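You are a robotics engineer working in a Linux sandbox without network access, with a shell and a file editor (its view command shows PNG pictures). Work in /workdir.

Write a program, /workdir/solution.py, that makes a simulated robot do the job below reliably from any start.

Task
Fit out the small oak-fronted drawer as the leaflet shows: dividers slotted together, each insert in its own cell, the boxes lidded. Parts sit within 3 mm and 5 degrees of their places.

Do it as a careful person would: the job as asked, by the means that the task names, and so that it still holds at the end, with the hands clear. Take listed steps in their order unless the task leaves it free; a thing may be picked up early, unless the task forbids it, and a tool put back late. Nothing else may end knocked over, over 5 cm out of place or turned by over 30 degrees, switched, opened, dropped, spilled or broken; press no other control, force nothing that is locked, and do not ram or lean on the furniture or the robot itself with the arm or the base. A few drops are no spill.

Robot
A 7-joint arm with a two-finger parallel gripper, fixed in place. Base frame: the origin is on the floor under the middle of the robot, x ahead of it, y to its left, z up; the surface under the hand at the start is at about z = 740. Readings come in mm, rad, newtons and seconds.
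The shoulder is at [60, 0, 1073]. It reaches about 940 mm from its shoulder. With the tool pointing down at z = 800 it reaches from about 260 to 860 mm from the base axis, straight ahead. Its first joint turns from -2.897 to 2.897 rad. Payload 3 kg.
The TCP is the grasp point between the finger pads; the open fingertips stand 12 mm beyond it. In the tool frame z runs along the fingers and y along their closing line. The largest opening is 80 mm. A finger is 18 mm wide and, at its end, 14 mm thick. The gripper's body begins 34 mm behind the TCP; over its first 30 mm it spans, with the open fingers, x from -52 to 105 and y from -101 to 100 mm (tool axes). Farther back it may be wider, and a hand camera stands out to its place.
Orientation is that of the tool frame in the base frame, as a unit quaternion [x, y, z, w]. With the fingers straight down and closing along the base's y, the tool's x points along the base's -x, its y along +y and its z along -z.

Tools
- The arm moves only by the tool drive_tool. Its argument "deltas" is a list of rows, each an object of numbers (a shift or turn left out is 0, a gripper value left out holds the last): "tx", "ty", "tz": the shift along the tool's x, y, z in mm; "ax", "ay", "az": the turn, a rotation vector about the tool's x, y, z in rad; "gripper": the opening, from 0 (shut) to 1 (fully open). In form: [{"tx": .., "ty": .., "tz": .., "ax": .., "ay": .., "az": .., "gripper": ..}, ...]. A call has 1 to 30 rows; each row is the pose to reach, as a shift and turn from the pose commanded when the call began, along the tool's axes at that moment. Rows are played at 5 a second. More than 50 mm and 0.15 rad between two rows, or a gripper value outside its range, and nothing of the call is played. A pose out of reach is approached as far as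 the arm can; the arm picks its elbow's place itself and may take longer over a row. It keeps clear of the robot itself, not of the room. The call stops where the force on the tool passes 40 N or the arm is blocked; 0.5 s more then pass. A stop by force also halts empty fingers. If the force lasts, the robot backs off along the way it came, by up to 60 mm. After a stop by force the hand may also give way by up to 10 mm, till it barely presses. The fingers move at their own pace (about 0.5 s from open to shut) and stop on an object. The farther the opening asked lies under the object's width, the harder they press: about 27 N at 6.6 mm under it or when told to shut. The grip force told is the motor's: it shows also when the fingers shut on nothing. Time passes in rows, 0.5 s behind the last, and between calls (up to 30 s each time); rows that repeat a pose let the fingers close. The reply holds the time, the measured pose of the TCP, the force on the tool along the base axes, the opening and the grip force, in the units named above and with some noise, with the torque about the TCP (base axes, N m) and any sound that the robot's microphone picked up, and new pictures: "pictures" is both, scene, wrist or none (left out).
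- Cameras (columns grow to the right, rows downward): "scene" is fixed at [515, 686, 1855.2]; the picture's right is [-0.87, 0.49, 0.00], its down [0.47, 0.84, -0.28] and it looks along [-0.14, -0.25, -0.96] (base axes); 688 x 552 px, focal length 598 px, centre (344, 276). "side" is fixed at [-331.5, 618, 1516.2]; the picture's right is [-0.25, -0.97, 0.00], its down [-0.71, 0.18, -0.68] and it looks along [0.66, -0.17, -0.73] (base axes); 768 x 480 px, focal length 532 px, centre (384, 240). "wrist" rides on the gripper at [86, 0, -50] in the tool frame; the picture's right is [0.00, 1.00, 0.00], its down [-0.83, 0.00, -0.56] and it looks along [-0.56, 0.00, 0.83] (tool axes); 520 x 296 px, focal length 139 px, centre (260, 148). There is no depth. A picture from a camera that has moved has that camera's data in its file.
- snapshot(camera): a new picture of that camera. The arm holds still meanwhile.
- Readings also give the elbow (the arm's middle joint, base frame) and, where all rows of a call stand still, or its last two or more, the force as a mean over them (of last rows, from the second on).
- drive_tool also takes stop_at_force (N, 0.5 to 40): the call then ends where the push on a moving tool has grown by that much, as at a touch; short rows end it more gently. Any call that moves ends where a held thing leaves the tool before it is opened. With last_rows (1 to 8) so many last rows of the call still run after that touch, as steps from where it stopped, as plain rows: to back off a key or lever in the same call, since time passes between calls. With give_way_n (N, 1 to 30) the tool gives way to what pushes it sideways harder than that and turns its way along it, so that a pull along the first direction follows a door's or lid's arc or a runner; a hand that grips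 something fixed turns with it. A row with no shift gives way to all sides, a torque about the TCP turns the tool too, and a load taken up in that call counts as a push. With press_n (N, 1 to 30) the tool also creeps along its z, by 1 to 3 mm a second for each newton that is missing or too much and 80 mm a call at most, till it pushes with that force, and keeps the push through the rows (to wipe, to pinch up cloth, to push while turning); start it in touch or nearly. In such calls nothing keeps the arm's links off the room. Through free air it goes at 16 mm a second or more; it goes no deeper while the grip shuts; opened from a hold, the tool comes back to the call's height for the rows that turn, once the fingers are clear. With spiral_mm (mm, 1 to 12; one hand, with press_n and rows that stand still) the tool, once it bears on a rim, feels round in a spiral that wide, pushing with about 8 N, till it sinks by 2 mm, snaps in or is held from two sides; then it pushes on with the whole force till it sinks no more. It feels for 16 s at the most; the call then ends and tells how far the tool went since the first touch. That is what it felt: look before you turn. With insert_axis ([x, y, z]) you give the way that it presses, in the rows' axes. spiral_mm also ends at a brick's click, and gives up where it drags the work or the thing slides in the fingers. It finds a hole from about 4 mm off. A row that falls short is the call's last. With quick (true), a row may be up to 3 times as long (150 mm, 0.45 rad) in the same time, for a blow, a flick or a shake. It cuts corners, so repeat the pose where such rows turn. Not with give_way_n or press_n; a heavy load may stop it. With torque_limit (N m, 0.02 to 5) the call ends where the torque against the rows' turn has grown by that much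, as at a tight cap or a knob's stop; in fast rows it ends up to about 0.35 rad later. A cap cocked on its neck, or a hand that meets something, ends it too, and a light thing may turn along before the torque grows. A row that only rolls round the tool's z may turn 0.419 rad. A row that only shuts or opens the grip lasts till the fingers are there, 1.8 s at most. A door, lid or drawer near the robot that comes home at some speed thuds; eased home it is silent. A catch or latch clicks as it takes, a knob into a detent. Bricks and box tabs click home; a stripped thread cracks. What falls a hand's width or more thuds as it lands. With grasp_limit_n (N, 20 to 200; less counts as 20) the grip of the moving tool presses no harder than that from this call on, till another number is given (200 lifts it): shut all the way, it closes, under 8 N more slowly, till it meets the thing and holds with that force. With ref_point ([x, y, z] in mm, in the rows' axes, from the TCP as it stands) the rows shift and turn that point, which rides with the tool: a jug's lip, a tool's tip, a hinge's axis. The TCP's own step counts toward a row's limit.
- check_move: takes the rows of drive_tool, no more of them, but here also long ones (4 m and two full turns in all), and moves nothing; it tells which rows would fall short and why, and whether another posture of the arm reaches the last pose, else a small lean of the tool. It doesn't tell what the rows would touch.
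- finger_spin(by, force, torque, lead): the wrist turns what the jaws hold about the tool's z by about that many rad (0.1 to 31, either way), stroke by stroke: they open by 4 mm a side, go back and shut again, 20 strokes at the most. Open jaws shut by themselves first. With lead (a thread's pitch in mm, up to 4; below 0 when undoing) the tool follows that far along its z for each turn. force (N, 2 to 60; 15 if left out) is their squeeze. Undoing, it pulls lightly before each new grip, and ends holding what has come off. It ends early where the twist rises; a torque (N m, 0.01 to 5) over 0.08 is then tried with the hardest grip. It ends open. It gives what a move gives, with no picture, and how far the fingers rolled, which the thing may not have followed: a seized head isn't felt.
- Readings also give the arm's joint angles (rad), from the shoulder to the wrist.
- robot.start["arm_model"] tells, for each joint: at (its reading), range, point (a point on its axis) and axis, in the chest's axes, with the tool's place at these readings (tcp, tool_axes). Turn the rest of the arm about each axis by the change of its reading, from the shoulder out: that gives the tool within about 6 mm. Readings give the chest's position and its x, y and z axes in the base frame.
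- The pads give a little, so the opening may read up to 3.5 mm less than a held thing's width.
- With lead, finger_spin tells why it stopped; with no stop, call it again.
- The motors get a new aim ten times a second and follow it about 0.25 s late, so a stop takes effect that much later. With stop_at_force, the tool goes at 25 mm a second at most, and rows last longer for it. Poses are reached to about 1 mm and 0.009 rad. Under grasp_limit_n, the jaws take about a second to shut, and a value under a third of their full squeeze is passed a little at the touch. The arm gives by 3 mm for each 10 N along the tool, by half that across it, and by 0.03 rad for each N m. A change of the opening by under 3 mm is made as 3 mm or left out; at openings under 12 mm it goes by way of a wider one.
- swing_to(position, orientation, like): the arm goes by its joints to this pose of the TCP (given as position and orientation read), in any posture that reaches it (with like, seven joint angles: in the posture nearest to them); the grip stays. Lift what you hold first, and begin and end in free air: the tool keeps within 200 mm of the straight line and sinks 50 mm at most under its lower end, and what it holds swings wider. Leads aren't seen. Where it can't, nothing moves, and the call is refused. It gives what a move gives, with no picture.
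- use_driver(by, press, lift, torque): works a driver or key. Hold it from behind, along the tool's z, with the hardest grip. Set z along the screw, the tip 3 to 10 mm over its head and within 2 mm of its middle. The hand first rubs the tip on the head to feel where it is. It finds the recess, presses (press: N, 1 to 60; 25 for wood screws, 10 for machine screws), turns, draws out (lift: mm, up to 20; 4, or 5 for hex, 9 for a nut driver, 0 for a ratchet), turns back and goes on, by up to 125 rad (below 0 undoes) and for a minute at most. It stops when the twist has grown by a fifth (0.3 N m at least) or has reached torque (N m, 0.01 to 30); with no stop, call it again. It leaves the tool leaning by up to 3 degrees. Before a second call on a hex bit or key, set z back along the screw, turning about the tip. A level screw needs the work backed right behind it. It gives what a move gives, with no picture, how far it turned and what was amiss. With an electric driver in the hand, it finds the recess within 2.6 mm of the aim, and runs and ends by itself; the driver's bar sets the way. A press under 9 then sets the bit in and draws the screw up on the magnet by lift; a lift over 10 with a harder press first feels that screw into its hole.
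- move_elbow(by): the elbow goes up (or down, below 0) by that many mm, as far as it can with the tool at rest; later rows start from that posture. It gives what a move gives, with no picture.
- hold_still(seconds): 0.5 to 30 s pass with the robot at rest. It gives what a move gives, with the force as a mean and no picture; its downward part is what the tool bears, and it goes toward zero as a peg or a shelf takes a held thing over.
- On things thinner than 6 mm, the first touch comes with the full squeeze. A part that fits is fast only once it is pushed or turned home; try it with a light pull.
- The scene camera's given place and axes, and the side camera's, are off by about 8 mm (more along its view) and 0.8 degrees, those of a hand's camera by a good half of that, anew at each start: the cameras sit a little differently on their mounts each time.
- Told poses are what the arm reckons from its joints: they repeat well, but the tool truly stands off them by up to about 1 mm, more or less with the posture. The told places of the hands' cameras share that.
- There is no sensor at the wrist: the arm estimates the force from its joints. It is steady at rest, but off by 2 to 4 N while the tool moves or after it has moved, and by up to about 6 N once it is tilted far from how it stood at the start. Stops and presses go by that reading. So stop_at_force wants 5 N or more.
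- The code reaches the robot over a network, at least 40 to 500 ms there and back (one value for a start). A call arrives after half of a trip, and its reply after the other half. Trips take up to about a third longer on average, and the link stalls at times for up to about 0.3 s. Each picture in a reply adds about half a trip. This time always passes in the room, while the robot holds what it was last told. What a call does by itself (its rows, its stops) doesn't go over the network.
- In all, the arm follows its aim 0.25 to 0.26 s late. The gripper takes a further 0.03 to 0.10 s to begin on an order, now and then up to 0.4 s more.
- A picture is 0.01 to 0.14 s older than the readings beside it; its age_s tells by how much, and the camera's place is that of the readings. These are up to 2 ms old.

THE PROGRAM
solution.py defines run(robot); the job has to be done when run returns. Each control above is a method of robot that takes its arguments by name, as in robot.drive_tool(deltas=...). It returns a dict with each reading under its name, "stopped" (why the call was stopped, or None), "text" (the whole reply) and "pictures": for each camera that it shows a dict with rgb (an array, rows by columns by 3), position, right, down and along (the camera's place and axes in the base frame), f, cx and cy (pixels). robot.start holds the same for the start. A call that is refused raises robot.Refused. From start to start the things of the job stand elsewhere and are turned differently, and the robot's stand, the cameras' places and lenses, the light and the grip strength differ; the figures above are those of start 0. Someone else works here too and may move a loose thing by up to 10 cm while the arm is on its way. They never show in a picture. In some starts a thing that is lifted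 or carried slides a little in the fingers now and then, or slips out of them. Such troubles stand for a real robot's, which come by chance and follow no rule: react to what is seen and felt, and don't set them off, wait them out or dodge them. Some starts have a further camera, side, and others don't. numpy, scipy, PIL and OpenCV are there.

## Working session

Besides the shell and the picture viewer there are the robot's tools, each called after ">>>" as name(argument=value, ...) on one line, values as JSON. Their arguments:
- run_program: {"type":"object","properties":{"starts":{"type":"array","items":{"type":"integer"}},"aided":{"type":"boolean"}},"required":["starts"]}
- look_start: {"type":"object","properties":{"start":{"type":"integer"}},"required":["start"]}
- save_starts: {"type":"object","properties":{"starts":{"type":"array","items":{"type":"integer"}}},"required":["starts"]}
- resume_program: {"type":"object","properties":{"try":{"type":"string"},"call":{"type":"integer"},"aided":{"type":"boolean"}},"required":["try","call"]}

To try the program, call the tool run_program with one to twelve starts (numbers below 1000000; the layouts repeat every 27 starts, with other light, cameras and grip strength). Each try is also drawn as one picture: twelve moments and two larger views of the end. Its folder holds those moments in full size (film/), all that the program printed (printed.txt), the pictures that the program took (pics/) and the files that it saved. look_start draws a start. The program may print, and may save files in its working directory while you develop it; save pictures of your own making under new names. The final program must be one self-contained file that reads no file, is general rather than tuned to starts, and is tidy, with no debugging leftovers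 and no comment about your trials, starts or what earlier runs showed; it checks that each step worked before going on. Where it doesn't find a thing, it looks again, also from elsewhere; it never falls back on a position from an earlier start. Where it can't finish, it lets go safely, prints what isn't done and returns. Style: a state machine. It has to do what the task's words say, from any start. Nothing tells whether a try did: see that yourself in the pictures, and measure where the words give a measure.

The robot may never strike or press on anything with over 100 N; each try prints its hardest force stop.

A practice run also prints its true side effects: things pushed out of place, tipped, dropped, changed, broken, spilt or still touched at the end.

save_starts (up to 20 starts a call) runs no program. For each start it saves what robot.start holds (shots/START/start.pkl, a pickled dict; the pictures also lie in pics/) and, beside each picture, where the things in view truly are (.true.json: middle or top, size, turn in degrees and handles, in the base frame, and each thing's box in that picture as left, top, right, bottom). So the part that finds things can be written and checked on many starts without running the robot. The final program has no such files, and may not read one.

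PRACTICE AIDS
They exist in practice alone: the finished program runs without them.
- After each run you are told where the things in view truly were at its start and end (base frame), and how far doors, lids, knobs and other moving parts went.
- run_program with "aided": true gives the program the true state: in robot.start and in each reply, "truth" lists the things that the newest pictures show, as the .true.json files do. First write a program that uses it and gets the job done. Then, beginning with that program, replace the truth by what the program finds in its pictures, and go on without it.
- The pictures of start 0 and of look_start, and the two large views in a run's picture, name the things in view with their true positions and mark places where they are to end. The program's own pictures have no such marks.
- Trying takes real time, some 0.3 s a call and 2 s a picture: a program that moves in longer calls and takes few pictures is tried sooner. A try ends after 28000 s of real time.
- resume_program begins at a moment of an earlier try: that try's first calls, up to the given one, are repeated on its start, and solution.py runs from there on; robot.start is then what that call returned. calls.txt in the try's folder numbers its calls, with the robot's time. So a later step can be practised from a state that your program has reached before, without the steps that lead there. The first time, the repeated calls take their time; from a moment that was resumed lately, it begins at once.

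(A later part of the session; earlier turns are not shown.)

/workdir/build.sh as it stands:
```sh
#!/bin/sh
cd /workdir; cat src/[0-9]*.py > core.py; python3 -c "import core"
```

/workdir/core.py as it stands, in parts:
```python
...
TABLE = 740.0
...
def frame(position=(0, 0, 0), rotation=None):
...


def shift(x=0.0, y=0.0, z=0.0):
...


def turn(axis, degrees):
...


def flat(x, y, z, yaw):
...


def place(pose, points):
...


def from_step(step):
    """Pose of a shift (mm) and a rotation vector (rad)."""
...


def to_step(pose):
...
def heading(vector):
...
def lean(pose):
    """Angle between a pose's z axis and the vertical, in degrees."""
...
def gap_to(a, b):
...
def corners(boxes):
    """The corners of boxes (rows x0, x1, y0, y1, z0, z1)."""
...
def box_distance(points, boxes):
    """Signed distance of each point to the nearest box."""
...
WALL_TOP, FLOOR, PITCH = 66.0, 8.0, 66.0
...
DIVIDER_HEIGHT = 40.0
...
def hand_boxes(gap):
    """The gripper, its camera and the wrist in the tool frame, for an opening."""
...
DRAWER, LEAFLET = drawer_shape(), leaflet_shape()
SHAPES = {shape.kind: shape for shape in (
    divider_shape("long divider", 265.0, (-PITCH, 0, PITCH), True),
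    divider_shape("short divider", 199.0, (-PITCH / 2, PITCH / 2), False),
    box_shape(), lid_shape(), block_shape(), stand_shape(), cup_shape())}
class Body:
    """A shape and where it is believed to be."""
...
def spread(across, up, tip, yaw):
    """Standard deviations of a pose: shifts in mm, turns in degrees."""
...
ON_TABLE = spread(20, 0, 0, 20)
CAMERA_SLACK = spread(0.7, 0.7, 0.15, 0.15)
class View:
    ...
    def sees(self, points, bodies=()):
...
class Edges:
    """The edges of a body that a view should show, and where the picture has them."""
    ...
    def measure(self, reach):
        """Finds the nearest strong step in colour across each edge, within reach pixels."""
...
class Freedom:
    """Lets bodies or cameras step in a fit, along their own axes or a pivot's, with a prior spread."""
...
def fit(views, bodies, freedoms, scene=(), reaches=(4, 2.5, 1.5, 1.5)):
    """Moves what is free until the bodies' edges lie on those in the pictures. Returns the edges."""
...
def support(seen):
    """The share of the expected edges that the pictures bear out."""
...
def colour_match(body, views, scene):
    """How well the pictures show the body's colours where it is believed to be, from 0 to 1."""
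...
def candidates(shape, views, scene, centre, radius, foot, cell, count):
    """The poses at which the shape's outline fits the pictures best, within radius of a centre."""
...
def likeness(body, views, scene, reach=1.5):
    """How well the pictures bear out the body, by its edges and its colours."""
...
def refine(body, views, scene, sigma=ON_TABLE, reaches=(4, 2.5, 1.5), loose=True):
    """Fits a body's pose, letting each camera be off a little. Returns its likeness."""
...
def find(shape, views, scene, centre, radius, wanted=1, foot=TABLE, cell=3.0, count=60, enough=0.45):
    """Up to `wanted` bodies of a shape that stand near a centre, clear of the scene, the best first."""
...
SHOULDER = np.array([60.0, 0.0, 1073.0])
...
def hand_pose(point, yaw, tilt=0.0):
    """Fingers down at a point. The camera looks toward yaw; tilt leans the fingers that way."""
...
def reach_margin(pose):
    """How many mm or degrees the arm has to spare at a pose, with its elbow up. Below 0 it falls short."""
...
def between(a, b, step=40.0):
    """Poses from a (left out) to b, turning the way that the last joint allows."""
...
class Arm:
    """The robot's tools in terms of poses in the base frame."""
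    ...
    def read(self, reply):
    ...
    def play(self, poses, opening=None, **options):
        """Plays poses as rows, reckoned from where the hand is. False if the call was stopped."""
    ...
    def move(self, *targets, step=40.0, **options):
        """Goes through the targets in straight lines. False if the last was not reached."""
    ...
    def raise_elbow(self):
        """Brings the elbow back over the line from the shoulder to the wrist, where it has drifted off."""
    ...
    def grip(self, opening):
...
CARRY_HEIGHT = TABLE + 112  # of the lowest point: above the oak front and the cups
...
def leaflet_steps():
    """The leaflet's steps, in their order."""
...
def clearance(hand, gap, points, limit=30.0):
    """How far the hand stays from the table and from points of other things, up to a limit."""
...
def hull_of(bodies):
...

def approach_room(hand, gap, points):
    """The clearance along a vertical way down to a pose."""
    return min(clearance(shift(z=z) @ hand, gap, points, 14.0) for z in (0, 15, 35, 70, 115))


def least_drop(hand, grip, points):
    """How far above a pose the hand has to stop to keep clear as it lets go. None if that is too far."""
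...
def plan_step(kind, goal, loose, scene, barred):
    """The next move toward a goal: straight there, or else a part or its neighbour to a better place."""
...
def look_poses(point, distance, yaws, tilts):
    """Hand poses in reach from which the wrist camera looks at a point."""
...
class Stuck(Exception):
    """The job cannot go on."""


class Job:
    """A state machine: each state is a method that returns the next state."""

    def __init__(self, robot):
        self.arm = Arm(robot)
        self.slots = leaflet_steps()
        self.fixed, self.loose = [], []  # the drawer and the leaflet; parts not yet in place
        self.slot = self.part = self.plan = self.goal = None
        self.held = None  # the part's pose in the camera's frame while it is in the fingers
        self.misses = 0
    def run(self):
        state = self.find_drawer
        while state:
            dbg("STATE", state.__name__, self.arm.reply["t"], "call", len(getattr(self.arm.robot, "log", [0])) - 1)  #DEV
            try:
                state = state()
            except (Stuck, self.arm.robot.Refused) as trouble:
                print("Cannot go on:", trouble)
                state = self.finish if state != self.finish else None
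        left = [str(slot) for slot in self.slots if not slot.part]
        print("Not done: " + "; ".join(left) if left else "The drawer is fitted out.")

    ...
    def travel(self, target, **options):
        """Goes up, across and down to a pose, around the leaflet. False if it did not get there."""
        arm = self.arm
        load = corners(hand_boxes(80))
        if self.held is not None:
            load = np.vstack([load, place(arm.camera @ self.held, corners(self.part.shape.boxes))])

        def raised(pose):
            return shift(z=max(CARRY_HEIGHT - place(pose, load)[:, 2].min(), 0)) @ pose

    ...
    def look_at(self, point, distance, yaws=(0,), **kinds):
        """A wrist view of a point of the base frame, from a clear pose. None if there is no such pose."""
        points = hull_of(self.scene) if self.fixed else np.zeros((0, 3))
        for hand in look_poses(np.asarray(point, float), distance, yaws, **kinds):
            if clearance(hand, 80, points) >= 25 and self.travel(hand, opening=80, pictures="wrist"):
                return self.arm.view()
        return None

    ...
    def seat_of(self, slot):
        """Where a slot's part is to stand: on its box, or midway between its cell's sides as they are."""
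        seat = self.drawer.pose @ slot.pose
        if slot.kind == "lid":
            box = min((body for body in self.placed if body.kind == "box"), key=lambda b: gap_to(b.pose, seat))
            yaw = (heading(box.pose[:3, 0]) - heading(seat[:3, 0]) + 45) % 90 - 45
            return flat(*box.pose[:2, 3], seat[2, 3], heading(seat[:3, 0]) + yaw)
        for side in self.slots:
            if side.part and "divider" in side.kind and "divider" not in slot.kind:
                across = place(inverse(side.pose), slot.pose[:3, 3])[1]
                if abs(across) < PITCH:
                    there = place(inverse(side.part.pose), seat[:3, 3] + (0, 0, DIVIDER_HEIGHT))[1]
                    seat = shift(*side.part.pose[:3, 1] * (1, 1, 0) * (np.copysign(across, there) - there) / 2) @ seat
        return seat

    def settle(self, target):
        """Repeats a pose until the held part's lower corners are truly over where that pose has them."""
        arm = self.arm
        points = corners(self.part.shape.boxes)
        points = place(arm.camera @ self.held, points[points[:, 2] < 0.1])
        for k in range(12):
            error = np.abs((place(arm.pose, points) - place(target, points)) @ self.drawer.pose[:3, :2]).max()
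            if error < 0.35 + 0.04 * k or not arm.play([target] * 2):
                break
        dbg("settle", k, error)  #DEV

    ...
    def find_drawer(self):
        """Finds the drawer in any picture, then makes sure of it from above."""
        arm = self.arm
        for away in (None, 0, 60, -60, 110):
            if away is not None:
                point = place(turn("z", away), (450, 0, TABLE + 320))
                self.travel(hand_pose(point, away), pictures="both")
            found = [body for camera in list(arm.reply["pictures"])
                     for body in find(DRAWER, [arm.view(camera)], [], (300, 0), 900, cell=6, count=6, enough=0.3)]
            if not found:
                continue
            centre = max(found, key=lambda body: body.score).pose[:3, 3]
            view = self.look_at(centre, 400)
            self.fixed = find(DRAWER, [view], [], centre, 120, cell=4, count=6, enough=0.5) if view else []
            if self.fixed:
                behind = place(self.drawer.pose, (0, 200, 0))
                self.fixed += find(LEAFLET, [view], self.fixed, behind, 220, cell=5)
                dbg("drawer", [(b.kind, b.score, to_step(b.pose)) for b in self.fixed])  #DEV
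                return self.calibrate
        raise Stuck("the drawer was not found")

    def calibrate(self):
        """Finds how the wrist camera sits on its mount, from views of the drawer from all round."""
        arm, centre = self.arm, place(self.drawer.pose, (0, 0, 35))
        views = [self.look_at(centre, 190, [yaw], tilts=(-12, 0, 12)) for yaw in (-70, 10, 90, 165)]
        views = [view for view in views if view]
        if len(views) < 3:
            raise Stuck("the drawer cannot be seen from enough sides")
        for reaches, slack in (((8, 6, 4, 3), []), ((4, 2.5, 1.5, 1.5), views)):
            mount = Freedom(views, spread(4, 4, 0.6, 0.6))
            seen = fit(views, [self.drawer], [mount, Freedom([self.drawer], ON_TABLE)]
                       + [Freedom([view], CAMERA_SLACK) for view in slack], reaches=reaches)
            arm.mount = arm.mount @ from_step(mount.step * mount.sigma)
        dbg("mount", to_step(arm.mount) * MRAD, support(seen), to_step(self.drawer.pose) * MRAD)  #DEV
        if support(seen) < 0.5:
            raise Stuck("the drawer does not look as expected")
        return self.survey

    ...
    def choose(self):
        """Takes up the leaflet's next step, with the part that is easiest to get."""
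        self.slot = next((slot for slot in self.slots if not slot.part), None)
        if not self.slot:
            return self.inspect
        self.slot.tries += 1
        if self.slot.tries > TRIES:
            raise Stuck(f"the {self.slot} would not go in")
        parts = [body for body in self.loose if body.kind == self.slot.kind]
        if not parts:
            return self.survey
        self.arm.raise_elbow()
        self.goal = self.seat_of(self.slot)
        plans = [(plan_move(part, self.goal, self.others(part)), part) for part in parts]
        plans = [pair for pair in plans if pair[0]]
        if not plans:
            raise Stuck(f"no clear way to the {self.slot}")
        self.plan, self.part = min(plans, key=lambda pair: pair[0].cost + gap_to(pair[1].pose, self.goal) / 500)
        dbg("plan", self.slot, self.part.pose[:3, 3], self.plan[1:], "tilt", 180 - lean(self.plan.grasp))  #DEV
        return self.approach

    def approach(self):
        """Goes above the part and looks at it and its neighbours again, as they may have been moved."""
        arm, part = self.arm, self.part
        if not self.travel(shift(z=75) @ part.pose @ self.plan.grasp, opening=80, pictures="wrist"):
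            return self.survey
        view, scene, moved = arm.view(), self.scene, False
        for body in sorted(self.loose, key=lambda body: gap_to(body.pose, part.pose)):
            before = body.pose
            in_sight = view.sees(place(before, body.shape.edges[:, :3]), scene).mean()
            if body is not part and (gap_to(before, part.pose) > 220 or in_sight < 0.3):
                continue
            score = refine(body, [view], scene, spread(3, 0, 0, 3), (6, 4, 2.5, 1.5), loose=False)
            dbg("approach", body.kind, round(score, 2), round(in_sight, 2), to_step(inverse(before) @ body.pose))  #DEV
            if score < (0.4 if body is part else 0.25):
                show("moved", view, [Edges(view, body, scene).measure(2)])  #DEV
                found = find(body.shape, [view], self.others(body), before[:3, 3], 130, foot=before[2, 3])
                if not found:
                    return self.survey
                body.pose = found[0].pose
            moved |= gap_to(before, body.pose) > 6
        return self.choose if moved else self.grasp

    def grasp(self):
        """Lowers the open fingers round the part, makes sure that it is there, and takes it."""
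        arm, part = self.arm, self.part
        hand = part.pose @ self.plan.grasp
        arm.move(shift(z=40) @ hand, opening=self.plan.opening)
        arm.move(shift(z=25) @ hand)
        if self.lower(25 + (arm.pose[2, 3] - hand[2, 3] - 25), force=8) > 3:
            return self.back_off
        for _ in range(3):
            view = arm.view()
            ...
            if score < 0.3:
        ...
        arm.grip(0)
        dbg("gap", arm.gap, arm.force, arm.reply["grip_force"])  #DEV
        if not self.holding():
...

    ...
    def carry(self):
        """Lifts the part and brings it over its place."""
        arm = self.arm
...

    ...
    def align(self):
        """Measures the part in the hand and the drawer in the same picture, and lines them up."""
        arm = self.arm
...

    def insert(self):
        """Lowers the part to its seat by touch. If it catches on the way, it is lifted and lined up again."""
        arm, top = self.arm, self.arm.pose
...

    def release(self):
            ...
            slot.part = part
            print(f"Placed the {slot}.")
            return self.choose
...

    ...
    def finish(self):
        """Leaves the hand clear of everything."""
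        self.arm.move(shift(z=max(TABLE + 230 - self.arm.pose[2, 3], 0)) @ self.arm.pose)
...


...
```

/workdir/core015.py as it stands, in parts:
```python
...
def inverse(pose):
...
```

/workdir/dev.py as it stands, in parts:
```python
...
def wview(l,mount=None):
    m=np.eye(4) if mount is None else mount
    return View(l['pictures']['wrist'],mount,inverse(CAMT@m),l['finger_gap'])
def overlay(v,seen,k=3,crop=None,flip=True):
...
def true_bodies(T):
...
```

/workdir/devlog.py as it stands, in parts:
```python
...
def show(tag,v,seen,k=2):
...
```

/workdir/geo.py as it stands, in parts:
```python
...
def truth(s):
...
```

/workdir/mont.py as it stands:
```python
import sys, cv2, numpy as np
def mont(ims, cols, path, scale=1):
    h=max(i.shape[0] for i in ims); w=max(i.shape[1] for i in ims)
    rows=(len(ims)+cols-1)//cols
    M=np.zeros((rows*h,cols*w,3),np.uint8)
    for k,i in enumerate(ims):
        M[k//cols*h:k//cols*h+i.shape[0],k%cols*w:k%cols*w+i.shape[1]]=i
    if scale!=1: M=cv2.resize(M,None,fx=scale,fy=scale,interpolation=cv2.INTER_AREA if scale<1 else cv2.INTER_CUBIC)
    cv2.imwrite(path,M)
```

```bash
cd /workdir && cp src/70_job.py old_job.txt && cat > src/70_job.py <<'E'
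# ---------------------------------------------------------------------- job

# Rounds of looks for loose parts: x and y in the drawer's frame, distance, and yaw against the bearing.
SURVEYS = (((0, 60, 330, 0), (-300, 0, 260, 0), (270, -70, 330, 0), (300, 200, 330, 0), (480, 20, 330, 0)),
           ((-300, -30, 260, 70), (0, -150, 330, 0), (60, 170, 330, 80), (350, 330, 330, -50)),
           ((450, -80, 330, 80), (280, 60, 330, 100), (-300, 200, 330, 0), (-480, 0, 330, 0)))
# How a part is set off its computed place, along and across, each time that it has caught on its way in.
NUDGES = ((0, 0), (0.7, 0), (0, 0.8), (0, -0.8), (1.5, 0), (-0.8, 0), (0.8, 0.9), (0.8, -0.9), (2.3, 0), (-1.6, 0))
TRIES = 10


class Stuck(Exception):
    """The job cannot go on."""


class Job:
    """A state machine: each state is a method that returns the next state."""

    def __init__(self, robot):
        self.arm = Arm(robot)
        self.slots = leaflet_steps()
        self.fixed, self.loose = [], []  # the drawer and the leaflet; parts not yet in place
        self.slot = self.part = self.plan = None
        self.held = None  # the part's pose in the tool frame while it is in the fingers
        self.origin = None  # the poses of the part and the hand where it was taken
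        self.bias = np.eye(4)  # from the arm's reckoning to what the camera shows at the drawer
        self.barred = []  # hand poses at which a grasp has failed
        self.catches, self.side = 0, 1  # how often the held part has caught, and which way to nudge it

    def run(self):
        state = self.find_drawer
        while state:
            dbg("STATE", state.__name__, self.arm.reply["t"], "call", len(getattr(self.arm.robot, "log", [0])) - 1)  #DEV
            try:
                state = state()
            except (Stuck, self.arm.robot.Refused) as trouble:
                print("Cannot go on:", trouble)
                state = {self.give_up: self.finish, self.finish: None}.get(state, self.give_up)
        left = [str(slot) for slot in self.slots if not slot.part]
        print("Not done: " + "; ".join(left) if left else "The drawer is fitted out.")

    # ---- what is known

    @property
    def drawer(self):
        return self.fixed[0]

    @property
    def placed(self):
        return [slot.part for slot in self.slots if slot.part]

    @property
    def scene(self):
        return self.fixed + self.placed + self.loose

    def others(self, part):
        return [body for body in self.scene if body is not part]

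    def missing(self, kind):
        return sum(slot.kind == kind for slot in self.slots) - sum(body.kind == kind for body in self.scene)

    def holding(self):
        width = self.plan.grip.width
        return max(width - 4, 1.2) < self.arm.gap < width + 2.5

    def seat_of(self, slot):
        """Where a slot's part is to stand: on its box, or midway between its cell's sides as they are."""
        seat = self.drawer.pose @ slot.pose
        if slot.kind == "lid":
            box = min((body for body in self.placed if body.kind == "box"), key=lambda b: gap_to(b.pose, seat))
            yaw = (heading(box.pose[:3, 0]) - heading(seat[:3, 0]) + 45) % 90 - 45
            return flat(*box.pose[:2, 3], seat[2, 3], heading(seat[:3, 0]) + yaw)
        for side in self.slots:
            if side.part and "divider" in side.kind and "divider" not in slot.kind:
                across = place(inverse(side.pose), slot.pose[:3, 3])[1]
                if abs(across) < PITCH:
                    there = place(inverse(side.part.pose), seat[:3, 3] + (0, 0, DIVIDER_HEIGHT))[1]
                    seat = shift(*side.part.pose[:3, 1] * (1, 1, 0) * (np.copysign(across, there) - there) / 2) @ seat
        return seat

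    def hand_over_seat(self, height, along=0.0, across=0.0):
        """The hand's pose that has the held part over its seat, its foot at a height over the drawer's walls."""
        seat = self.seat_of(self.slot) @ turn("z", self.plan.twist)
        over = shift(z=TABLE + WALL_TOP + height - seat[2, 3]) @ seat @ shift(along, across)
        return inverse(self.bias) @ over @ inverse(self.held)

    # ---- moving

    def travel(self, target, **options):
        """Goes up, across and down to a pose, around the leaflet. False if it did not get there."""
        arm, board = self.arm, hull_of(self.fixed[1:])
        load = corners(hand_boxes(80))
        if self.held is not None:
            load = np.vstack([load, place(self.held, corners(self.part.shape.boxes))])

        def raised(pose):
            return shift(z=max(CARRY_HEIGHT - place(pose, load)[:, 2].min(), 0)) @ pose

        def drawn_in(pose, radius):
            out = (pose[:3, 3] - SHOULDER) * (1, 1, 0)
            return shift(*out * min(radius / np.linalg.norm(out) - 1, 0)) @ pose

        def room(route):
            poses = [pose for a, b in zip(route, route[1:]) for pose in between(a, b)]
            rooms = [clearance(pose, 80, board, 20.0) for pose in poses]
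            if self.held is not None and len(board):
                rooms += [box_distance(place(inverse(pose @ self.held), board), self.part.shape.boxes).min()
                          for pose in poses]
            return min(rooms + [20 + 3 * reach_margin(pose) for pose in poses])

        start, end = raised(arm.pose), raised(target)
        routes = [[start, end]] + [[start, drawn_in(start, r), drawn_in(end, r), end] for r in (700, 600, 500, 400)]
        route = next((route for route in routes if room(route) >= 20), None) or max(routes, key=room)
        if room(route) < 20 or len(route) > 2: dbg("route", len(route), room(route))  #DEV
        return arm.move(*route, target, **options)

    def lower(self, height, force, step=5.0, pushes=4):
        """Goes straight down to a height, unless something bears the hand first. Returns what is left of the way."""
        arm = self.arm
        for _ in range(pushes):
            way = arm.pose[2, 3] - height
            steps = np.linspace(0, -way, 2 + int(abs(way) / step))[1:]
            arrived = arm.play([shift(z=z) @ arm.pose for z in (*steps, -way)], stop_at_force=force)
            if not arrived: dbg("lower", arm.pose[2, 3] - height, arm.force, arm.stopped[:40])  #DEV
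            if arrived or not 2.5 < arm.pose[2, 3] - height < way - 1.5:
                break
        return arm.pose[2, 3] - height

    def settle(self, target):
        """Repeats a pose until the held part's lower corners are truly over where that pose has them."""
        arm, points = self.arm, corners(self.part.shape.boxes)
        points = place(self.held, points[points[:, 2] < 0.1])
        for k in range(12):
            error = np.abs((place(arm.pose, points) - place(target, points)) @ self.drawer.pose[:3, :2]).max()
            if error < 0.35 + 0.04 * k or not arm.move(target):
                break
        dbg("settle", k, error)  #DEV

    def rise(self):
        """Takes the empty hand up out of the way, and opens it."""
        self.held = None
        self.arm.move(shift(z=45) @ self.arm.pose, step=15)
        self.arm.move(shift(z=30) @ self.arm.pose, opening=80, pictures="wrist")

    def let_go(self):
        self.arm.grip(max(self.arm.gap + 9, 14))
        self.rise()

    # ---- looking

    def look_at(self, point, distance, yaws=(0, 40, -40, 90), tilts=(-25, -12, 0, 12, 30)):
        """A wrist view of a point of the base frame, from a clear pose. None if there is no such pose."""
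        points = hull_of(self.scene)
        for hand in look_poses(point, distance, yaws, tilts):
            if clearance(hand, 80, points) >= 25 and self.travel(hand, opening=80, pictures="wrist"):
                return self.arm.view()
        return None

    def follow_drawer(self, view):
        """Keeps up with the drawer and all that is in it, should it have been pushed."""
        drawer, before = self.drawer, self.drawer.pose
        score = refine(drawer, [view], self.scene, spread(3, 0, 0, 1), (6, 4, 2.5, 1.5), loose=False)
        if score < 0.4:
            found = find(DRAWER, [view], [], before[:3, 3], 130, cell=4, count=6, enough=score + 0.1)
            drawer.pose = found[0].pose if found else drawer.pose if score > 0.25 else before
        move, drawer.pose = drawer.pose @ inverse(before), before
        points = place(before, corners(DRAWER.boxes))
        if np.abs(place(move, points) - points).max() > 3:
            dbg("DRAWER MOVED", score, to_step(inverse(before) @ move @ before) * MRAD)  #DEV
            for body in [drawer, *self.placed]:
                body.pose = move @ body.pose

    def sight(self, view, free=()):
        """Corrects a view's pose on the drawer. The bodies in `free` are fitted along, each with its spread."""
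        self.follow_drawer(view)
        reckoned = view.pose
        freedoms = [Freedom([view], spread(1.2, 1.2, 0.25, 0.25))] + [Freedom([body], sigma) for body, sigma in free]
        seen = fit([view], [self.drawer] + [body for body, _ in free], freedoms, self.scene)
        self.bias = view.pose @ inverse(reckoned)
        dbg("sight", support(seen), freedoms[0].step * freedoms[0].sigma * MRAD)  #DEV
        show("sight", view, seen)  #DEV
        return view

    def look_in_hand(self, view, pitches=(-0.05, 0, 0.05)):
        """Measures how the part sits in the fingers. Returns how far it has pivoted between them, in rad."""
        part, hand, tcp = self.part, view.pose @ view.hand_in_camera, inverse(self.held)
        pivot = flat(*tcp[:3, 3], heading(tcp[:3, 1]) - 90)
        twirl = 0.03 if self.plan.grip.yaw_step < part.shape.period < 180 else 0.005

        def attempt(x, z, pitch, sigma, reaches):
            part.pose = hand @ self.held @ pivot @ from_step(np.r_[x, 0, z, 0, pitch, 0]) @ inverse(pivot)
            seen = fit([view], [part], [Freedom([part], sigma, pivot)], reaches=reaches)
            return support(seen), part.pose

        steady = attempt(0, 0, 0, (0.5, 0.5, 0.5, 0.003, 0.003, twirl), (3, 2, 1.5, 1.5))
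        slid = max((attempt(*start, (2, 0.5, 2, 0.01, 0.03, 2 * twirl), (4, 2.5, 1.5, 1.5))
                    for start in itertools.product((-2, 2), (0, -3, -6), pitches)), key=lambda pair: pair[0])
        dbg("in hand", *[x for s, p in (steady, slid) for x in (s, to_step(inverse(hand @ self.held @ pivot) @ p @ pivot) * MRAD)], "SLID" * int(slid[0] > steady[0] + 0.08))  #DEV
        part.pose = (slid if slid[0] > steady[0] + 0.08 else steady)[1]
        show("hand", view, [Edges(view, part, []).measure(1.5)])  #DEV
        change = inverse(hand @ self.held) @ part.pose
        self.held = self.held @ change
        return to_step(change)[3:] @ pivot[:3, 1]

    def sits(self, slot, part, views):
        """Whether views show a part in its seat rather than caught above or beside it. Sets its pose and score."""
        seat, scene = self.seat_of(slot), self.scene

        def attempt(height, sigma):
            part.pose = shift(z=height) @ seat
            return support(fit(views, [part], [Freedom([part], sigma)], scene)), part.pose

        home = attempt(0, spread(0.6, 0, 0, 1))
        other = max((attempt(height, spread(2, 4, 3, 3)) for height in (0, 6, 14, 25, 40)), key=lambda pair: pair[0])
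        points = corners(part.shape.boxes)
        off = np.abs(place(other[1], points) - place(seat, points))[:, 2].max()
        seated = other[0] < max(home[0] + 0.12, 0.4) or off < 4
        part.score, part.pose = home if seated else other
        dbg("sits", slot, len(views), seated, home[0], to_step(inverse(seat) @ home[1])[[0, 1, 5]] * [1, 1, 1e3], other[0], off, to_step(inverse(seat) @ other[1]) * MRAD, "col", colour_match(part, views, scene))  #DEV
        show("sits", views[-1], [Edges(views[-1], part, scene).measure(1.5)])  #DEV
        return seated

    def gather(self, views, enough):
        """Adds the missing parts that views show well enough to the loose ones."""
        middle = place(self.drawer.pose, (50, 50, 0))
        for kind, shape in SHAPES.items():
            if self.missing(kind):
                foot, cell = (TABLE + 6, 2.5) if "divider" in kind else (TABLE, 3.0)
                self.loose += find(shape, views, self.scene, middle, 600, self.missing(kind), foot, cell, enough=enough)

    # ---- states

    def find_drawer(self):
        """Finds the drawer in any picture, then makes sure of it from above."""
        arm = self.arm
        for bearing in (None, 0, 60, -60, 110):
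            if bearing is not None:
                self.travel(hand_pose(place(turn("z", bearing), (450, 0, TABLE + 320)), bearing), pictures="both")
            found = [body for camera in list(arm.reply["pictures"])
                     for body in find(DRAWER, [arm.view(camera)], [], (300, 0), 900, cell=6, count=6, enough=0.3)]
            if found:
                centre = max(found, key=lambda body: body.score).pose[:3, 3]
                view = self.look_at(centre, 400)
                self.fixed = find(DRAWER, [view], [], centre, 120, cell=4, count=6, enough=0.5) if view else []
            if self.fixed:
                return self.find_leaflet
        raise Stuck("the drawer was not found")

    def find_leaflet(self):
        """Finds the leaflet's board, which the hand has to keep clear of."""
        behind, views = place(self.drawer.pose, (0, 200, 0)), [self.arm.view()]
        for yaw in (0, 50, -50, None):
            self.fixed[1:] = find(LEAFLET, views, self.fixed[:1], behind, 220, cell=5)
            if self.fixed[1:] or yaw is None:
                break
            views += filter(None, [self.look_at(behind, 450, [yaw])])
        dbg("fixed", len(views), [(b.kind, round(b.score, 2), to_step(b.pose)[[0, 1, 5]]) for b in self.fixed])  #DEV
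        return self.calibrate

    def calibrate(self):
        """Finds how the wrist camera sits on its mount, from views of the drawer from all round."""
        arm = self.arm
        views = [self.look_at(place(self.drawer.pose, (x, 0, 35)), 190, (yaw, yaw + 20, yaw - 20), (-12, 0, 12))
                 for x, yaw in ((60, -70), (-90, 10), (90, 10), (-60, 90), (0, 165))]
        views = [view for view in views if view]
        if len(views) < 3:
            raise Stuck("the drawer cannot be seen from enough sides")
        for reaches, slack in (((8, 6, 4, 3), []), ((4, 2.5, 1.5, 1.5), views)):
            mount = Freedom(views, spread(4, 4, 0.6, 0.6))
            seen = fit(views, [self.drawer], [mount, Freedom([self.drawer], ON_TABLE)]
                       + [Freedom([view], CAMERA_SLACK) for view in slack], reaches=reaches)
            arm.mount = arm.mount @ from_step(mount.step * mount.sigma)
        dbg("mount", len(views), to_step(arm.mount) * MRAD, [round(support([e]), 2) for e in seen], to_step(self.drawer.pose) * MRAD)  #DEV
        if min(support([edges]) for edges in seen) > 0.4:
            return self.survey
        if self.catches == 2:
            raise Stuck("the drawer does not look as expected")
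        self.catches, self.fixed, arm.mount = self.catches + 1, [], np.eye(4)
        return self.find_drawer

    def survey(self):
        """Finds all parts that are not in place, looking from more places while any is missing."""
        self.loose, views = [], []
        for looks in SURVEYS:
            for x, y, distance, yaw in looks:
                point = place(self.drawer.pose, (x, y, 0))
                views += filter(None, [self.look_at(point, distance, (yaw, yaw + 40, yaw - 40))])
            if not views:
                continue
            self.follow_drawer(views[0])
            behind = place(self.drawer.pose, (0, 200, 0))
            self.fixed[1:] = find(LEAFLET, views, self.fixed[:1], behind, 220, cell=5) or self.fixed[1:]
            self.gather(views, 0.55)
            self.gather(views, 0.22)
            dbg("survey", len(views), [(b.kind[:2], round(b.score, 2), *b.pose[:2, 3].round()) for b in self.loose])  #DEV
            for body in [body for body in self.loose if body.score <= 0.55]:
                close = list(filter(None, [self.look_at(body.pose[:3, 3], 210)]))
                views += close
                if close and (score := refine(body, close, self.scene)) < 0.35:
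                    self.loose.remove(body)
                dbg("doubt", body.kind, body.score, close and score)  #DEV
            if not any(self.missing(kind) for kind in SHAPES):
                break
        return self.choose

    def choose(self):
        """Takes up the leaflet's next step, with the part that is easiest to get."""
        self.slot = next((slot for slot in self.slots if not slot.part), None)
        if not self.slot:
            return self.inspect
        self.slot.tries += 1
        if self.slot.tries > TRIES:
            raise Stuck(f"the {self.slot} was not found, reached or got in, in {TRIES} tries")
        self.arm.raise_elbow()
        self.plan = plan_step(self.slot.kind, self.seat_of(self.slot), self.loose, self.scene, self.barred)
        if not self.plan:
            return self.survey
        self.part = self.plan.part
        dbg("plan", self.slot, self.part.pose[:3, 3], self.plan[3:], "tilt", 180 - lean(self.plan.take), "WALL" * (self.plan.grip.aside != 0), "margin", reach_margin(self.part.pose @ self.plan.take))  #DEV
        return self.approach

    def approach(self):
        """Goes above the part and looks at it and its neighbours again, as they may have been moved."""
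        part = self.part
        if not self.travel(shift(z=75) @ part.pose @ self.plan.take, opening=80, pictures="wrist"):
            self.barred.append(part.pose @ self.plan.take)
            return self.survey
        view, scene, moved = self.arm.view(), self.scene, False
        for body in sorted(self.loose, key=lambda body: gap_to(body.pose, part.pose)):
            before = body.pose
            in_sight = view.sees(place(before, body.shape.edges[:, :3]), scene).mean()
            if body is not part and (gap_to(before, part.pose) > 220 or in_sight < 0.3):
                continue
            score = refine(body, [view], scene, spread(3, 0, 0, 3), (6, 4, 2.5, 1.5), loose=False)
            if body is part or score < 0.5: dbg("approach", body.kind, body is part, score, in_sight, to_step(inverse(before) @ body.pose) * MRAD)  #DEV
            if score < (0.55 if body is part else 0.3):
                show("moved", view, [Edges(view, body, scene).measure(2)])  #DEV
                found = find(body.shape, [view], self.others(body), before[:3, 3], 130, foot=before[2, 3],
                             enough=max(score + 0.1, 0.4))
                dbg("refind", [(b.score, to_step(inverse(before) @ b.pose)) for b in found])  #DEV
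                if found or score < 0.3:
                    body.pose = found[0].pose if found else before
                if body is part and not found and score < 0.3:
                    return self.survey
            moved |= gap_to(before, body.pose) > 6 or np.linalg.norm(to_step(inverse(before) @ body.pose)[3:]) > 0.15
        return self.choose if moved else self.grasp

    def grasp(self):
        """Lowers the open fingers round the part, makes sure that it is there, and takes it."""
        arm, part, plan = self.arm, self.part, self.plan
        hand = part.pose @ plan.take
        if not arm.move(shift(z=70) @ hand, opening=plan.opening) or self.lower(hand[2, 3], 10, step=10) > 3:
            self.barred.append(hand)
            return self.back_off
        for look in range(4):
            view = arm.view()
            score = refine(part, [view], self.scene, spread(2, 0.7, 0, 2), (6, 4, 2.5, 1.5), loose=False)
            error = to_step(inverse(view.pose @ view.hand_in_camera) @ part.pose @ plan.take)
            show("grasp", view, [Edges(view, part, self.scene).measure(1.5)])  #DEV
            dbg("grasp", score, error * MRAD)  #DEV
            if score < 0.15 or np.abs(error[:3]).max() > (12 if look < 3 else 3):
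                self.barred.append(hand)
                return self.back_off
            if np.abs(error[:3]).max() < 1.5 or look == 3:
                break
            arm.move(arm.pose @ shift(*error[:3]), stop_at_force=10, pictures="wrist")
        # Closing fingers centre the part, and square it unless it is round where they meet it.
        error *= (1, 0, 1, 1, 1, 1) if plan.grip.yaw_step < 90 else (1, 0, 1, 0, 1, 0)
        held = from_step(error) @ turn("x", plan.grip.roll) @ inverse(plan.take)
        arm.grip(0)
        dbg("gap", arm.gap, arm.force, arm.reply["grip_force"])  #DEV
        if not self.holding():
            self.barred.append(hand)
            arm.grip(max(plan.opening, arm.gap + 9))
            return self.back_off
        self.held, self.origin, self.bias, self.catches = held, (part.pose, arm.pose), np.eye(4), 0
        return self.carry

    def back_off(self):
        """Rises from a grasp that has failed, to look at everything anew."""
        self.rise()
        return self.survey

    def carry(self):
        """Lifts the part and brings it over its place."""
        arm, plan = self.arm, self.plan
        if plan.spot is None:
            target = self.hand_over_seat(32)
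        else:
            target = shift(z=40) @ plan.spot @ turn("z", plan.twist) @ inverse(self.held)
        arrived = arm.move(shift(z=24) @ arm.pose, step=8) and self.travel(target, step=30, pictures="wrist")
        if not self.holding():
            return self.recover
        if not arrived:
            return self.put_back
        return self.align if plan.spot is None else self.set_aside

    def set_aside(self):
        """Stands the part on the free spot below it."""
        arm = self.arm
        self.look_in_hand(arm.view())
        hand = self.plan.spot @ turn("z", self.plan.twist) @ inverse(self.held)
        arm.move(shift(z=35) @ hand)
        left = self.lower(hand[2, 3] - 2, 6)
        if not self.holding():
            return self.recover
        if left > 8:
            return self.put_back
        self.let_go()
        self.part.pose = self.plan.spot @ turn("z", self.plan.twist)
        return self.choose

    def put_back(self):
        """Returns the part to where it was taken, to try another grasp."""
        self.part.pose, hand = self.origin
        self.barred.append(hand)
        self.travel(shift(z=40) @ hand, step=30)
        if not self.holding():
            return self.recover
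        self.lower(hand[2, 3] - 1, 8)
        self.let_go()
        return self.choose

    def recover(self):
        """Goes to look for a part that has slipped out of the fingers."""
        lost_at = (self.arm.pose @ self.held)[:3, 3]
        dbg("SLIP", self.part.kind, lost_at - self.origin[0][:3, 3], lost_at - self.seat_of(self.slot)[:3, 3])  #DEV
        self.part.pose = self.origin[0]
        self.rise()
        if np.linalg.norm((lost_at - self.seat_of(self.slot)[:3, 3])[:2]) < 30:
            return self.check
        return self.choose if np.linalg.norm((lost_at - self.part.pose[:3, 3])[:2]) < 60 else self.survey

    def align(self):
        """Measures the part in the hand and the drawer in the same picture, and lines them up."""
        arm = self.arm
        free = [(body, np.r_[0.4, 0.4, 0.1, 0.008, 0, 0.003]) for body in self.placed if "divider" in body.kind]
        if self.slot.kind == "lid":
            free += [(body, spread(0.6, 0, 0, 1)) for body in self.placed if body.kind == "box"]
        along, across = NUDGES[self.catches]
        for _ in range(5):
            if not self.holding():
                return self.recover
            view = arm.view()
            self.look_in_hand(view)
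            self.sight(view, free)
            target = self.hand_over_seat(5, self.side * along, across)
            dbg("align", self.catches, to_step(inverse(arm.pose) @ target) * MRAD)  #DEV
            if gap_to(target, arm.pose) < 3:
                self.settle(target)
                return self.insert
            above = shift(z=max(arm.pose[2, 3] - target[2, 3], 0)) @ target
            if gap_to(above, arm.pose) > 12:
                self.travel(self.hand_over_seat(32), step=30, pictures="wrist")
            else:
                arm.move(above, target, step=15, stop_at_force=12, pictures="wrist")
        return self.put_back

    def insert(self):
        """Lowers the part to its seat by touch. If it catches on the way, it is lifted and lined up again."""
        arm, top, kind = self.arm, self.arm.pose, self.slot.kind
        seat = self.hand_over_seat(self.slot.pose[2, 3] - WALL_TOP)
        drop = least_drop(self.bias @ seat, self.plan.grip, hull_of(self.others(self.part)))
        drop = self.plan.grip.drop if drop is None else drop
        caught, pivoted = False, 0.0
        if "divider" in kind:
            # One end that hangs on a wall takes little force, but turns the divider in the fingers.
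            caught = self.lower(top[2, 3] - 22, 6, step=2.5, pushes=1) > 2.5
            pivoted = self.look_in_hand(arm.view(), np.arange(-0.3, 0.31, 0.075)) if self.holding() else 0.0
            caught |= abs(pivoted) > 0.07
        if not caught:
            press = 0 if drop else 2
            left = self.lower(seat[2, 3] + drop - press, 6) - press
            caught = left > (3.5 if kind == "lid" else 8)
            dbg("insert", left, "drop", drop, arm.force, arm.gap)  #DEV
        if not self.holding():
            return self.recover
        if not caught:
            self.let_go()
            return self.check
        dbg("CAUGHT", kind, self.catches, top[2, 3] - arm.pose[2, 3], pivoted)  #DEV
        self.catches += 1
        if self.catches == 1 and abs(pivoted) > 0.03:
            self.side = np.sign(pivoted * (arm.pose @ self.held)[:3, 1] @ arm.pose[:3, 1])
        arm.move(shift(z=20) @ top, step=10, pictures="wrist")
        if self.catches == len(NUDGES):
            return self.put_back
        return self.level if "divider" in kind else self.align

    def level(self):
        """Levels a divider in the fingers, by pressing it on the drawer's walls beside its grooves."""
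        arm = self.arm
        if self.holding():
            self.look_in_hand(arm.view(), np.arange(-0.3, 0.31, 0.075))
        across = 14 * np.sign(place(inverse(self.seat_of(self.slot) @ turn("z", self.plan.twist)),
                                    place(self.drawer.pose, (1, 40, 0)))[1])
        hand = self.hand_over_seat(0, 0, across)
        upright = frame(hand[:3, 3], (inverse(self.bias) @ self.seat_of(self.slot) @ turn("z", self.plan.twist)
                                      @ self.plan.take)[:3, :3])
        arm.move(shift(z=15) @ hand)
        self.lower(hand[2, 3], 6)
        arm.move(upright, step=5, stop_at_force=20)
        self.lower(hand[2, 3] - 10, 18, step=2.5, pushes=1)
        dbg("level", arm.pose[2, 3] - hand[2, 3], arm.force, to_step(inverse(hand) @ upright) * MRAD)  #DEV
        pose = self.bias @ arm.pose @ self.held
        middle = place(pose, (*inverse(self.held)[:2, 3], DIVIDER_HEIGHT))
        resting = flat(*middle[:2], TABLE + WALL_TOP, heading(pose[:3, 0])) @ shift(*-inverse(self.held)[:2, 3])
        self.held = inverse(self.bias @ arm.pose) @ resting
        arm.move(shift(z=20) @ arm.pose, step=10, pictures="wrist")
        return self.align

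    def check(self):
        """Makes sure in a picture, or in two, that the part sits in its place."""
        part, slot = self.part, self.slot
        part.pose = self.seat_of(slot)
        views = [self.sight(self.arm.view())]
        seated = self.sits(slot, part, views)
        if not seated or part.score < 0.4:
            views += map(self.sight, filter(None, [self.look_at(part.pose[:3, 3], 200, (60, -40, 0), (0, -12, 12))]))
            seated = self.sits(slot, part, views)
        if part.score < 0.25:
            return self.survey
        if seated:
            self.loose.remove(part)
            slot.part = part
            print(f"Placed the {slot}.")
        return self.choose

    def inspect(self):
        """Looks over the finished drawer, and takes up again what is out of its place."""
        views = [self.look_at(place(self.drawer.pose, (x, 0, 60)), 200, yaws, (0, -12, 12))
                 for x, yaws in ((-50, (-40, 0)), (50, (60, 0)))]
        views = [self.sight(view) for view in views if view]
        for slot in self.slots:
            if views and "divider" not in slot.kind and slot.kind != "box":
                if not self.sits(slot, slot.part, views) or slot.part.score < 0.15:
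                    self.loose.append(slot.part)
                    slot.part = None
        return self.choose if self.loose else self.finish

    def give_up(self):
        """Sets down what is in the fingers."""
        if self.held is not None:
            self.put_back()
        return self.finish

    def finish(self):
        """Leaves the hand clear of everything."""
        self.arm.move(shift(z=max(TABLE + 230 - self.arm.pose[2, 3], 0)) @ self.arm.pose)
        return None


def run(robot):
    Job(robot).run()
E
./build.sh; cat > solution.py <<'E'
import sys; sys.path.insert(0,'/workdir')
from devrun import run
E
cat > t12.py <<'E'
# whole-area search on logged survey views
from dev import *
import geo,time,sys
for s in map(int,sys.argv[1:]):
    L=pickle.load(open(f'runs/015_start{s}/log.pkl','rb')); B=true_bodies(geo.truth(s)); S=pickle.load(open(f'runs/015_start{s}/sights.pkl','rb'))
    txt=open(f'runs/015_start{s}/dbg.txt').read().split('\n')
    a=[int(l.split()[-1]) for l in txt if l.startswith('STATE survey')][0]
    mount=S[0]['mount']; sc=S[0]['scene']
    views=[wview(l[2],mount) for l in L[a+1:] if 'wrist' in l[2]['pictures']][:5]
    class R: start=L[0][2]
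    j=Job(R); j.fixed=[Body(DRAWER,sc[0][1]),Body(LEAFLET,sc[1][1])]; t=time.time()
    j.gather(views,.55); n=len(j.loose); j.gather(views,.22)
    print(s,n,len(j.loose),round(time.time()-t),[(b.kind[:2],round(b.score,2),round(min(gap_to(x.pose,b.pose) for x in B if x.kind==b.kind),1)) for b in j.loose if b.score<.62 or min(gap_to(x.pose,b.pose) for x in B if x.kind==b.kind)>3],flush=True)
E
ls runs/015*/sights.pkl; (python3 t12.py 2 4 5 6 7 > r1.txt 2>&1 & python3 t12.py 9 11 12 14 17 > r2.txt 2>&1; wait); cat r1.txt r2.txt
```

```text
runs/015_start11/sights.pkl
runs/015_start12/sights.pkl
runs/015_start14/sights.pkl
runs/015_start17/sights.pkl
runs/015_start2/sights.pkl
runs/015_start4/sights.pkl
runs/015_start5/sights.pkl
runs/015_start6/sights.pkl
runs/015_start7/sights.pkl
runs/015_start9/sights.pkl
Traceback (most recent call last):
  File "/workdir/t12.py", line 9, in <module>
    views=[wview(l[2],mount) for l in L[a+1:] if 'wrist' in l[2]['pictures']][:5]
           ~~~~~^^^^^^^^^^^^
  File "/workdir/dev.py", line 9, in wview
    return View(l['pictures']['wrist'],mount,inverse(CAMT@m),l['finger_gap'])
                                                             ~^^^^^^^^^^^^^^
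KeyError: 'finger_gap'
Traceback (most recent call last):
  File "/workdir/t12.py", line 9, in <module>
    views=[wview(l[2],mount) for l in L[a+1:] if 'wrist' in l[2]['pictures']][:5]
           ~~~~~^^^^^^^^^^^^
  File "/workdir/dev.py", line 9, in wview
    return View(l['pictures']['wrist'],mount,inverse(CAMT@m),l['finger_gap'])
                                                             ~^^^^^^^^^^^^^^
KeyError: 'finger_gap'
```

```bash
cd /workdir && wc -l src/70_job.py && cat solution.py && sed -i "s/if 'wrist' in l\[2\]\['pictures'\]\]/if 'wrist' in l[2]['pictures'] and 'finger_gap' in l[2]]/" t12.py && (python3 t12.py 2 4 5 6 7 > r1.txt 2>&1 & python3 t12.py 9 11 12 14 17 > r2.txt 2>&1; wait); cat r1.txt r2.txt
```

```text
554 src/70_job.py
import sys; sys.path.insert(0,'/workdir')
from devrun import run
2 16 16 24 [('sh', 0.77, 3.8), ('sh', 0.71, 3.2), ('sh', 0.66, 3.3), ('bo', 0.69, 3.9)]
4 16 16 25 []
5 15 16 27 [('bo', 0.73, 3.5), ('li', 0.81, 3.6), ('li', 0.48, 0.4)]
6 15 16 28 [('sh', 0.38, 290.3)]
7 13 16 33 [('lo', 0.81, 3.3), ('lo', 0.68, 3.0), ('sh', 0.67, 4.2), ('bo', 0.63, 3.5), ('bo', 0.59, 3.0), ('li', 0.78, 4.1), ('li', 0.65, 3.2), ('bl', 0.71, 4.6), ('cu', 0.83, 3.5), ('cu', 0.79, 4.7), ('sh', 0.38, 315.0), ('bo', 0.49, 1.0), ('li', 0.43, 1.3)]
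9 15 16 28 [('sh', 0.22, 2.7)]
11 16 16 27 [('sh', 0.61, 1.7)]
12 13 16 35 [('sh', 0.73, 3.3), ('sh', 0.69, 5.1), ('bo', 0.69, 4.2), ('bo', 0.67, 3.7), ('li', 0.62, 2.1), ('cu', 0.78, 4.0), ('cu', 0.77, 3.5), ('sh', 0.38, 222.4), ('li', 0.5, 1.0), ('st', 0.5, 5.1)]
14 15 16 29 [('li', 0.55, 0.3), ('sh', 0.32, 2.5)]
17 15 16 28 [('sh', 0.33, 336.4)]
```

```bash
cd /workdir && cat > t13.py <<'E'
from dev import *
import geo,time,sys
ims=[]
for s in map(int,sys.argv[1:]):
    L=pickle.load(open(f'runs/015_start{s}/log.pkl','rb')); B=true_bodies(geo.truth(s)); S=pickle.load(open(f'runs/015_start{s}/sights.pkl','rb'))
    txt=open(f'runs/015_start{s}/dbg.txt').read().split('\n')
    a=[int(l.split()[-1]) for l in txt if l.startswith('STATE survey')][0]
    mount=S[0]['mount']; sc=S[0]['scene']
    views=[wview(l[2],mount) for l in L[a+1:] if 'wrist' in l[2]['pictures'] and 'finger_gap' in l[2]][:5]
    fixed=[Body(DRAWER,sc[0][1]),Body(LEAFLET,sc[1][1])]
    for c,r in (((-330,0,0),180),((50,50,0),600)):
        scene=list(fixed); out=[]
        for k,n in (('long divider',2),('short divider',3)):
            f=find(SHAPES[k],views,scene,place(fixed[0].pose,c),r,n,746,2.5,enough=.2); scene+=f
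            out+=[(b.kind[:2],round(b.score,2),round(min(gap_to(x.pose,b.pose) for x in B if x.kind==b.kind),1)) for b in f]
        print(s,r,out,flush=True)
    D=[b for b in B if 'divider' in b.kind]
    print('  true',[(round(refine(b,views,fixed+D),2),round(colour_match(b,views,fixed+D),2)) for b in D])
    v=views[1]; ims.append(overlay(v,[Edges(v,b,fixed+D).measure(1.5) for b in D],k=3,crop=300))
mont(ims,2,f'v/rack{sys.argv[1]}.png')
E
(python3 t13.py 6 7 > r1.txt 2>&1 & python3 t13.py 9 17 > r2.txt 2>&1; wait); cat r1.txt r2.txt
```

```text
6 180 [('lo', 0.87, 0.9), ('lo', 0.76, 1.5), ('sh', 0.8, 0.3), ('sh', 0.71, 0.7), ('sh', 0.38, 0.9)]
6 600 [('lo', 0.87, 0.9), ('lo', 0.76, 1.5), ('sh', 0.8, 0.3), ('sh', 0.71, 0.8), ('sh', 0.38, 290.3)]
  true [(0.81, 0.98), (0.87, 0.99), (0.68, 0.98), (0.81, 0.98), (0.8, 0.98)]
7 180 [('lo', 0.8, 3.3), ('lo', 0.67, 3.0), ('sh', 0.75, 3.1), ('sh', 0.67, 4.1), ('sh', 0.32, 223.2)]
7 600 [('lo', 0.81, 3.3), ('lo', 0.68, 3.0), ('sh', 0.75, 2.2), ('sh', 0.67, 4.2), ('sh', 0.38, 315.0)]
  true [(0.71, 0.98), (0.79, 0.99), (0.57, 0.98), (0.78, 0.98), (0.67, 0.98)]
9 180 [('lo', 0.86, 0.7), ('lo', 0.74, 1.0), ('sh', 0.7, 1.1), ('sh', 0.66, 1.3), ('sh', 0.22, 110.8)]
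9 600 [('lo', 0.86, 0.7), ('lo', 0.74, 1.0), ('sh', 0.71, 1.1), ('sh', 0.66, 1.2), ('sh', 0.22, 2.7)]
  true [(0.77, 0.98), (0.86, 0.99), (0.6, 0.98), (0.79, 0.98), (0.71, 0.99)]
17 180 [('lo', 0.82, 0.8), ('lo', 0.69, 0.8), ('sh', 0.75, 0.6), ('sh', 0.65, 1.0), ('sh', 0.3, 2.0)]
17 600 [('lo', 0.82, 0.8), ('lo', 0.69, 0.8), ('sh', 0.75, 0.7), ('sh', 0.65, 1.1), ('sh', 0.33, 336.4)]
  true [(0.74, 0.98), (0.82, 0.99), (0.52, 0.98), (0.77, 0.98), (0.75, 0.98)]
```

```bash
cd /workdir && cat > t14.py <<'E'
from dev import *
import geo,time,sys
for s in map(int,sys.argv[1:]):
    L=pickle.load(open(f'runs/015_start{s}/log.pkl','rb')); B=true_bodies(geo.truth(s)); S=pickle.load(open(f'runs/015_start{s}/sights.pkl','rb'))
    txt=open(f'runs/015_start{s}/dbg.txt').read().split('\n')
    a=[int(l.split()[-1]) for l in txt if l.startswith('STATE survey')][0]
    mount=S[0]['mount']; sc=S[0]['scene']
    views=[wview(l[2],mount) for l in L[a+1:] if 'wrist' in l[2]['pictures'] and 'finger_gap' in l[2]][:5]
    fixed=[Body(DRAWER,sc[0][1]),Body(LEAFLET,sc[1][1])]
    D=[b for b in B if 'divider' in b.kind]; D.sort(key=lambda b:-gap_to(b.pose,fixed[0].pose)); t=D[0]
    for scene in (fixed+[b for b in D if 'long' in b.kind],fixed+D[1:]):
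        C=candidates(t.shape,views,scene,place(fixed[0].pose,(50,50,0)),600,746,2.5,400)
        print(s,len(scene))
        for k,c in enumerate(C):
            e=to_step(inverse(t.pose)@c); e[5]=(e[5]+np.pi/2)%np.pi-np.pi/2
            if abs(e[1])<9 and abs(e[0])<40 and abs(e[5])<.2 and k<150:
                b=Body(t.shape,c); l=likeness(b,views,scene,3); r=refine(b,views,scene); print('  ',k,e[[0,1,5]],round(l,2),round(r,2),to_step(inverse(t.pose)@b.pose)[:2])
E
(python3 t14.py 6 7 > r1.txt 2>&1 & python3 t14.py 9 17 > r2.txt 2>&1; wait); cat r1.txt r2.txt
```

```text
6 4
   12 [-0.15 -3.84 -0.  ] 0.17 0.37 [ 0.96 -0.28]
6 6
   12 [-0.15 -3.84 -0.  ] 0.17 0.37 [ 0.96 -0.28]
7 4
   4 [-3.54 -4.82  0.03] 0.08 0.28 [-1.95 -2.  ]
7 6
   4 [-3.54 -4.82  0.03] 0.08 0.28 [-1.95 -2.  ]
9 4
   7 [-2.46 -4.3  -0.  ] 0.2 0.22 [ 0.54 -2.46]
9 6
   7 [-2.46 -4.3  -0.  ] 0.2 0.22 [ 0.54 -2.46]
17 4
   7 [ 0.04 -3.95 -0.  ] 0.23 0.25 [ 0.95 -2.58]
17 6
   7 [ 0.04 -3.95 -0.  ] 0.23 0.25 [ 0.95 -2.58]
```

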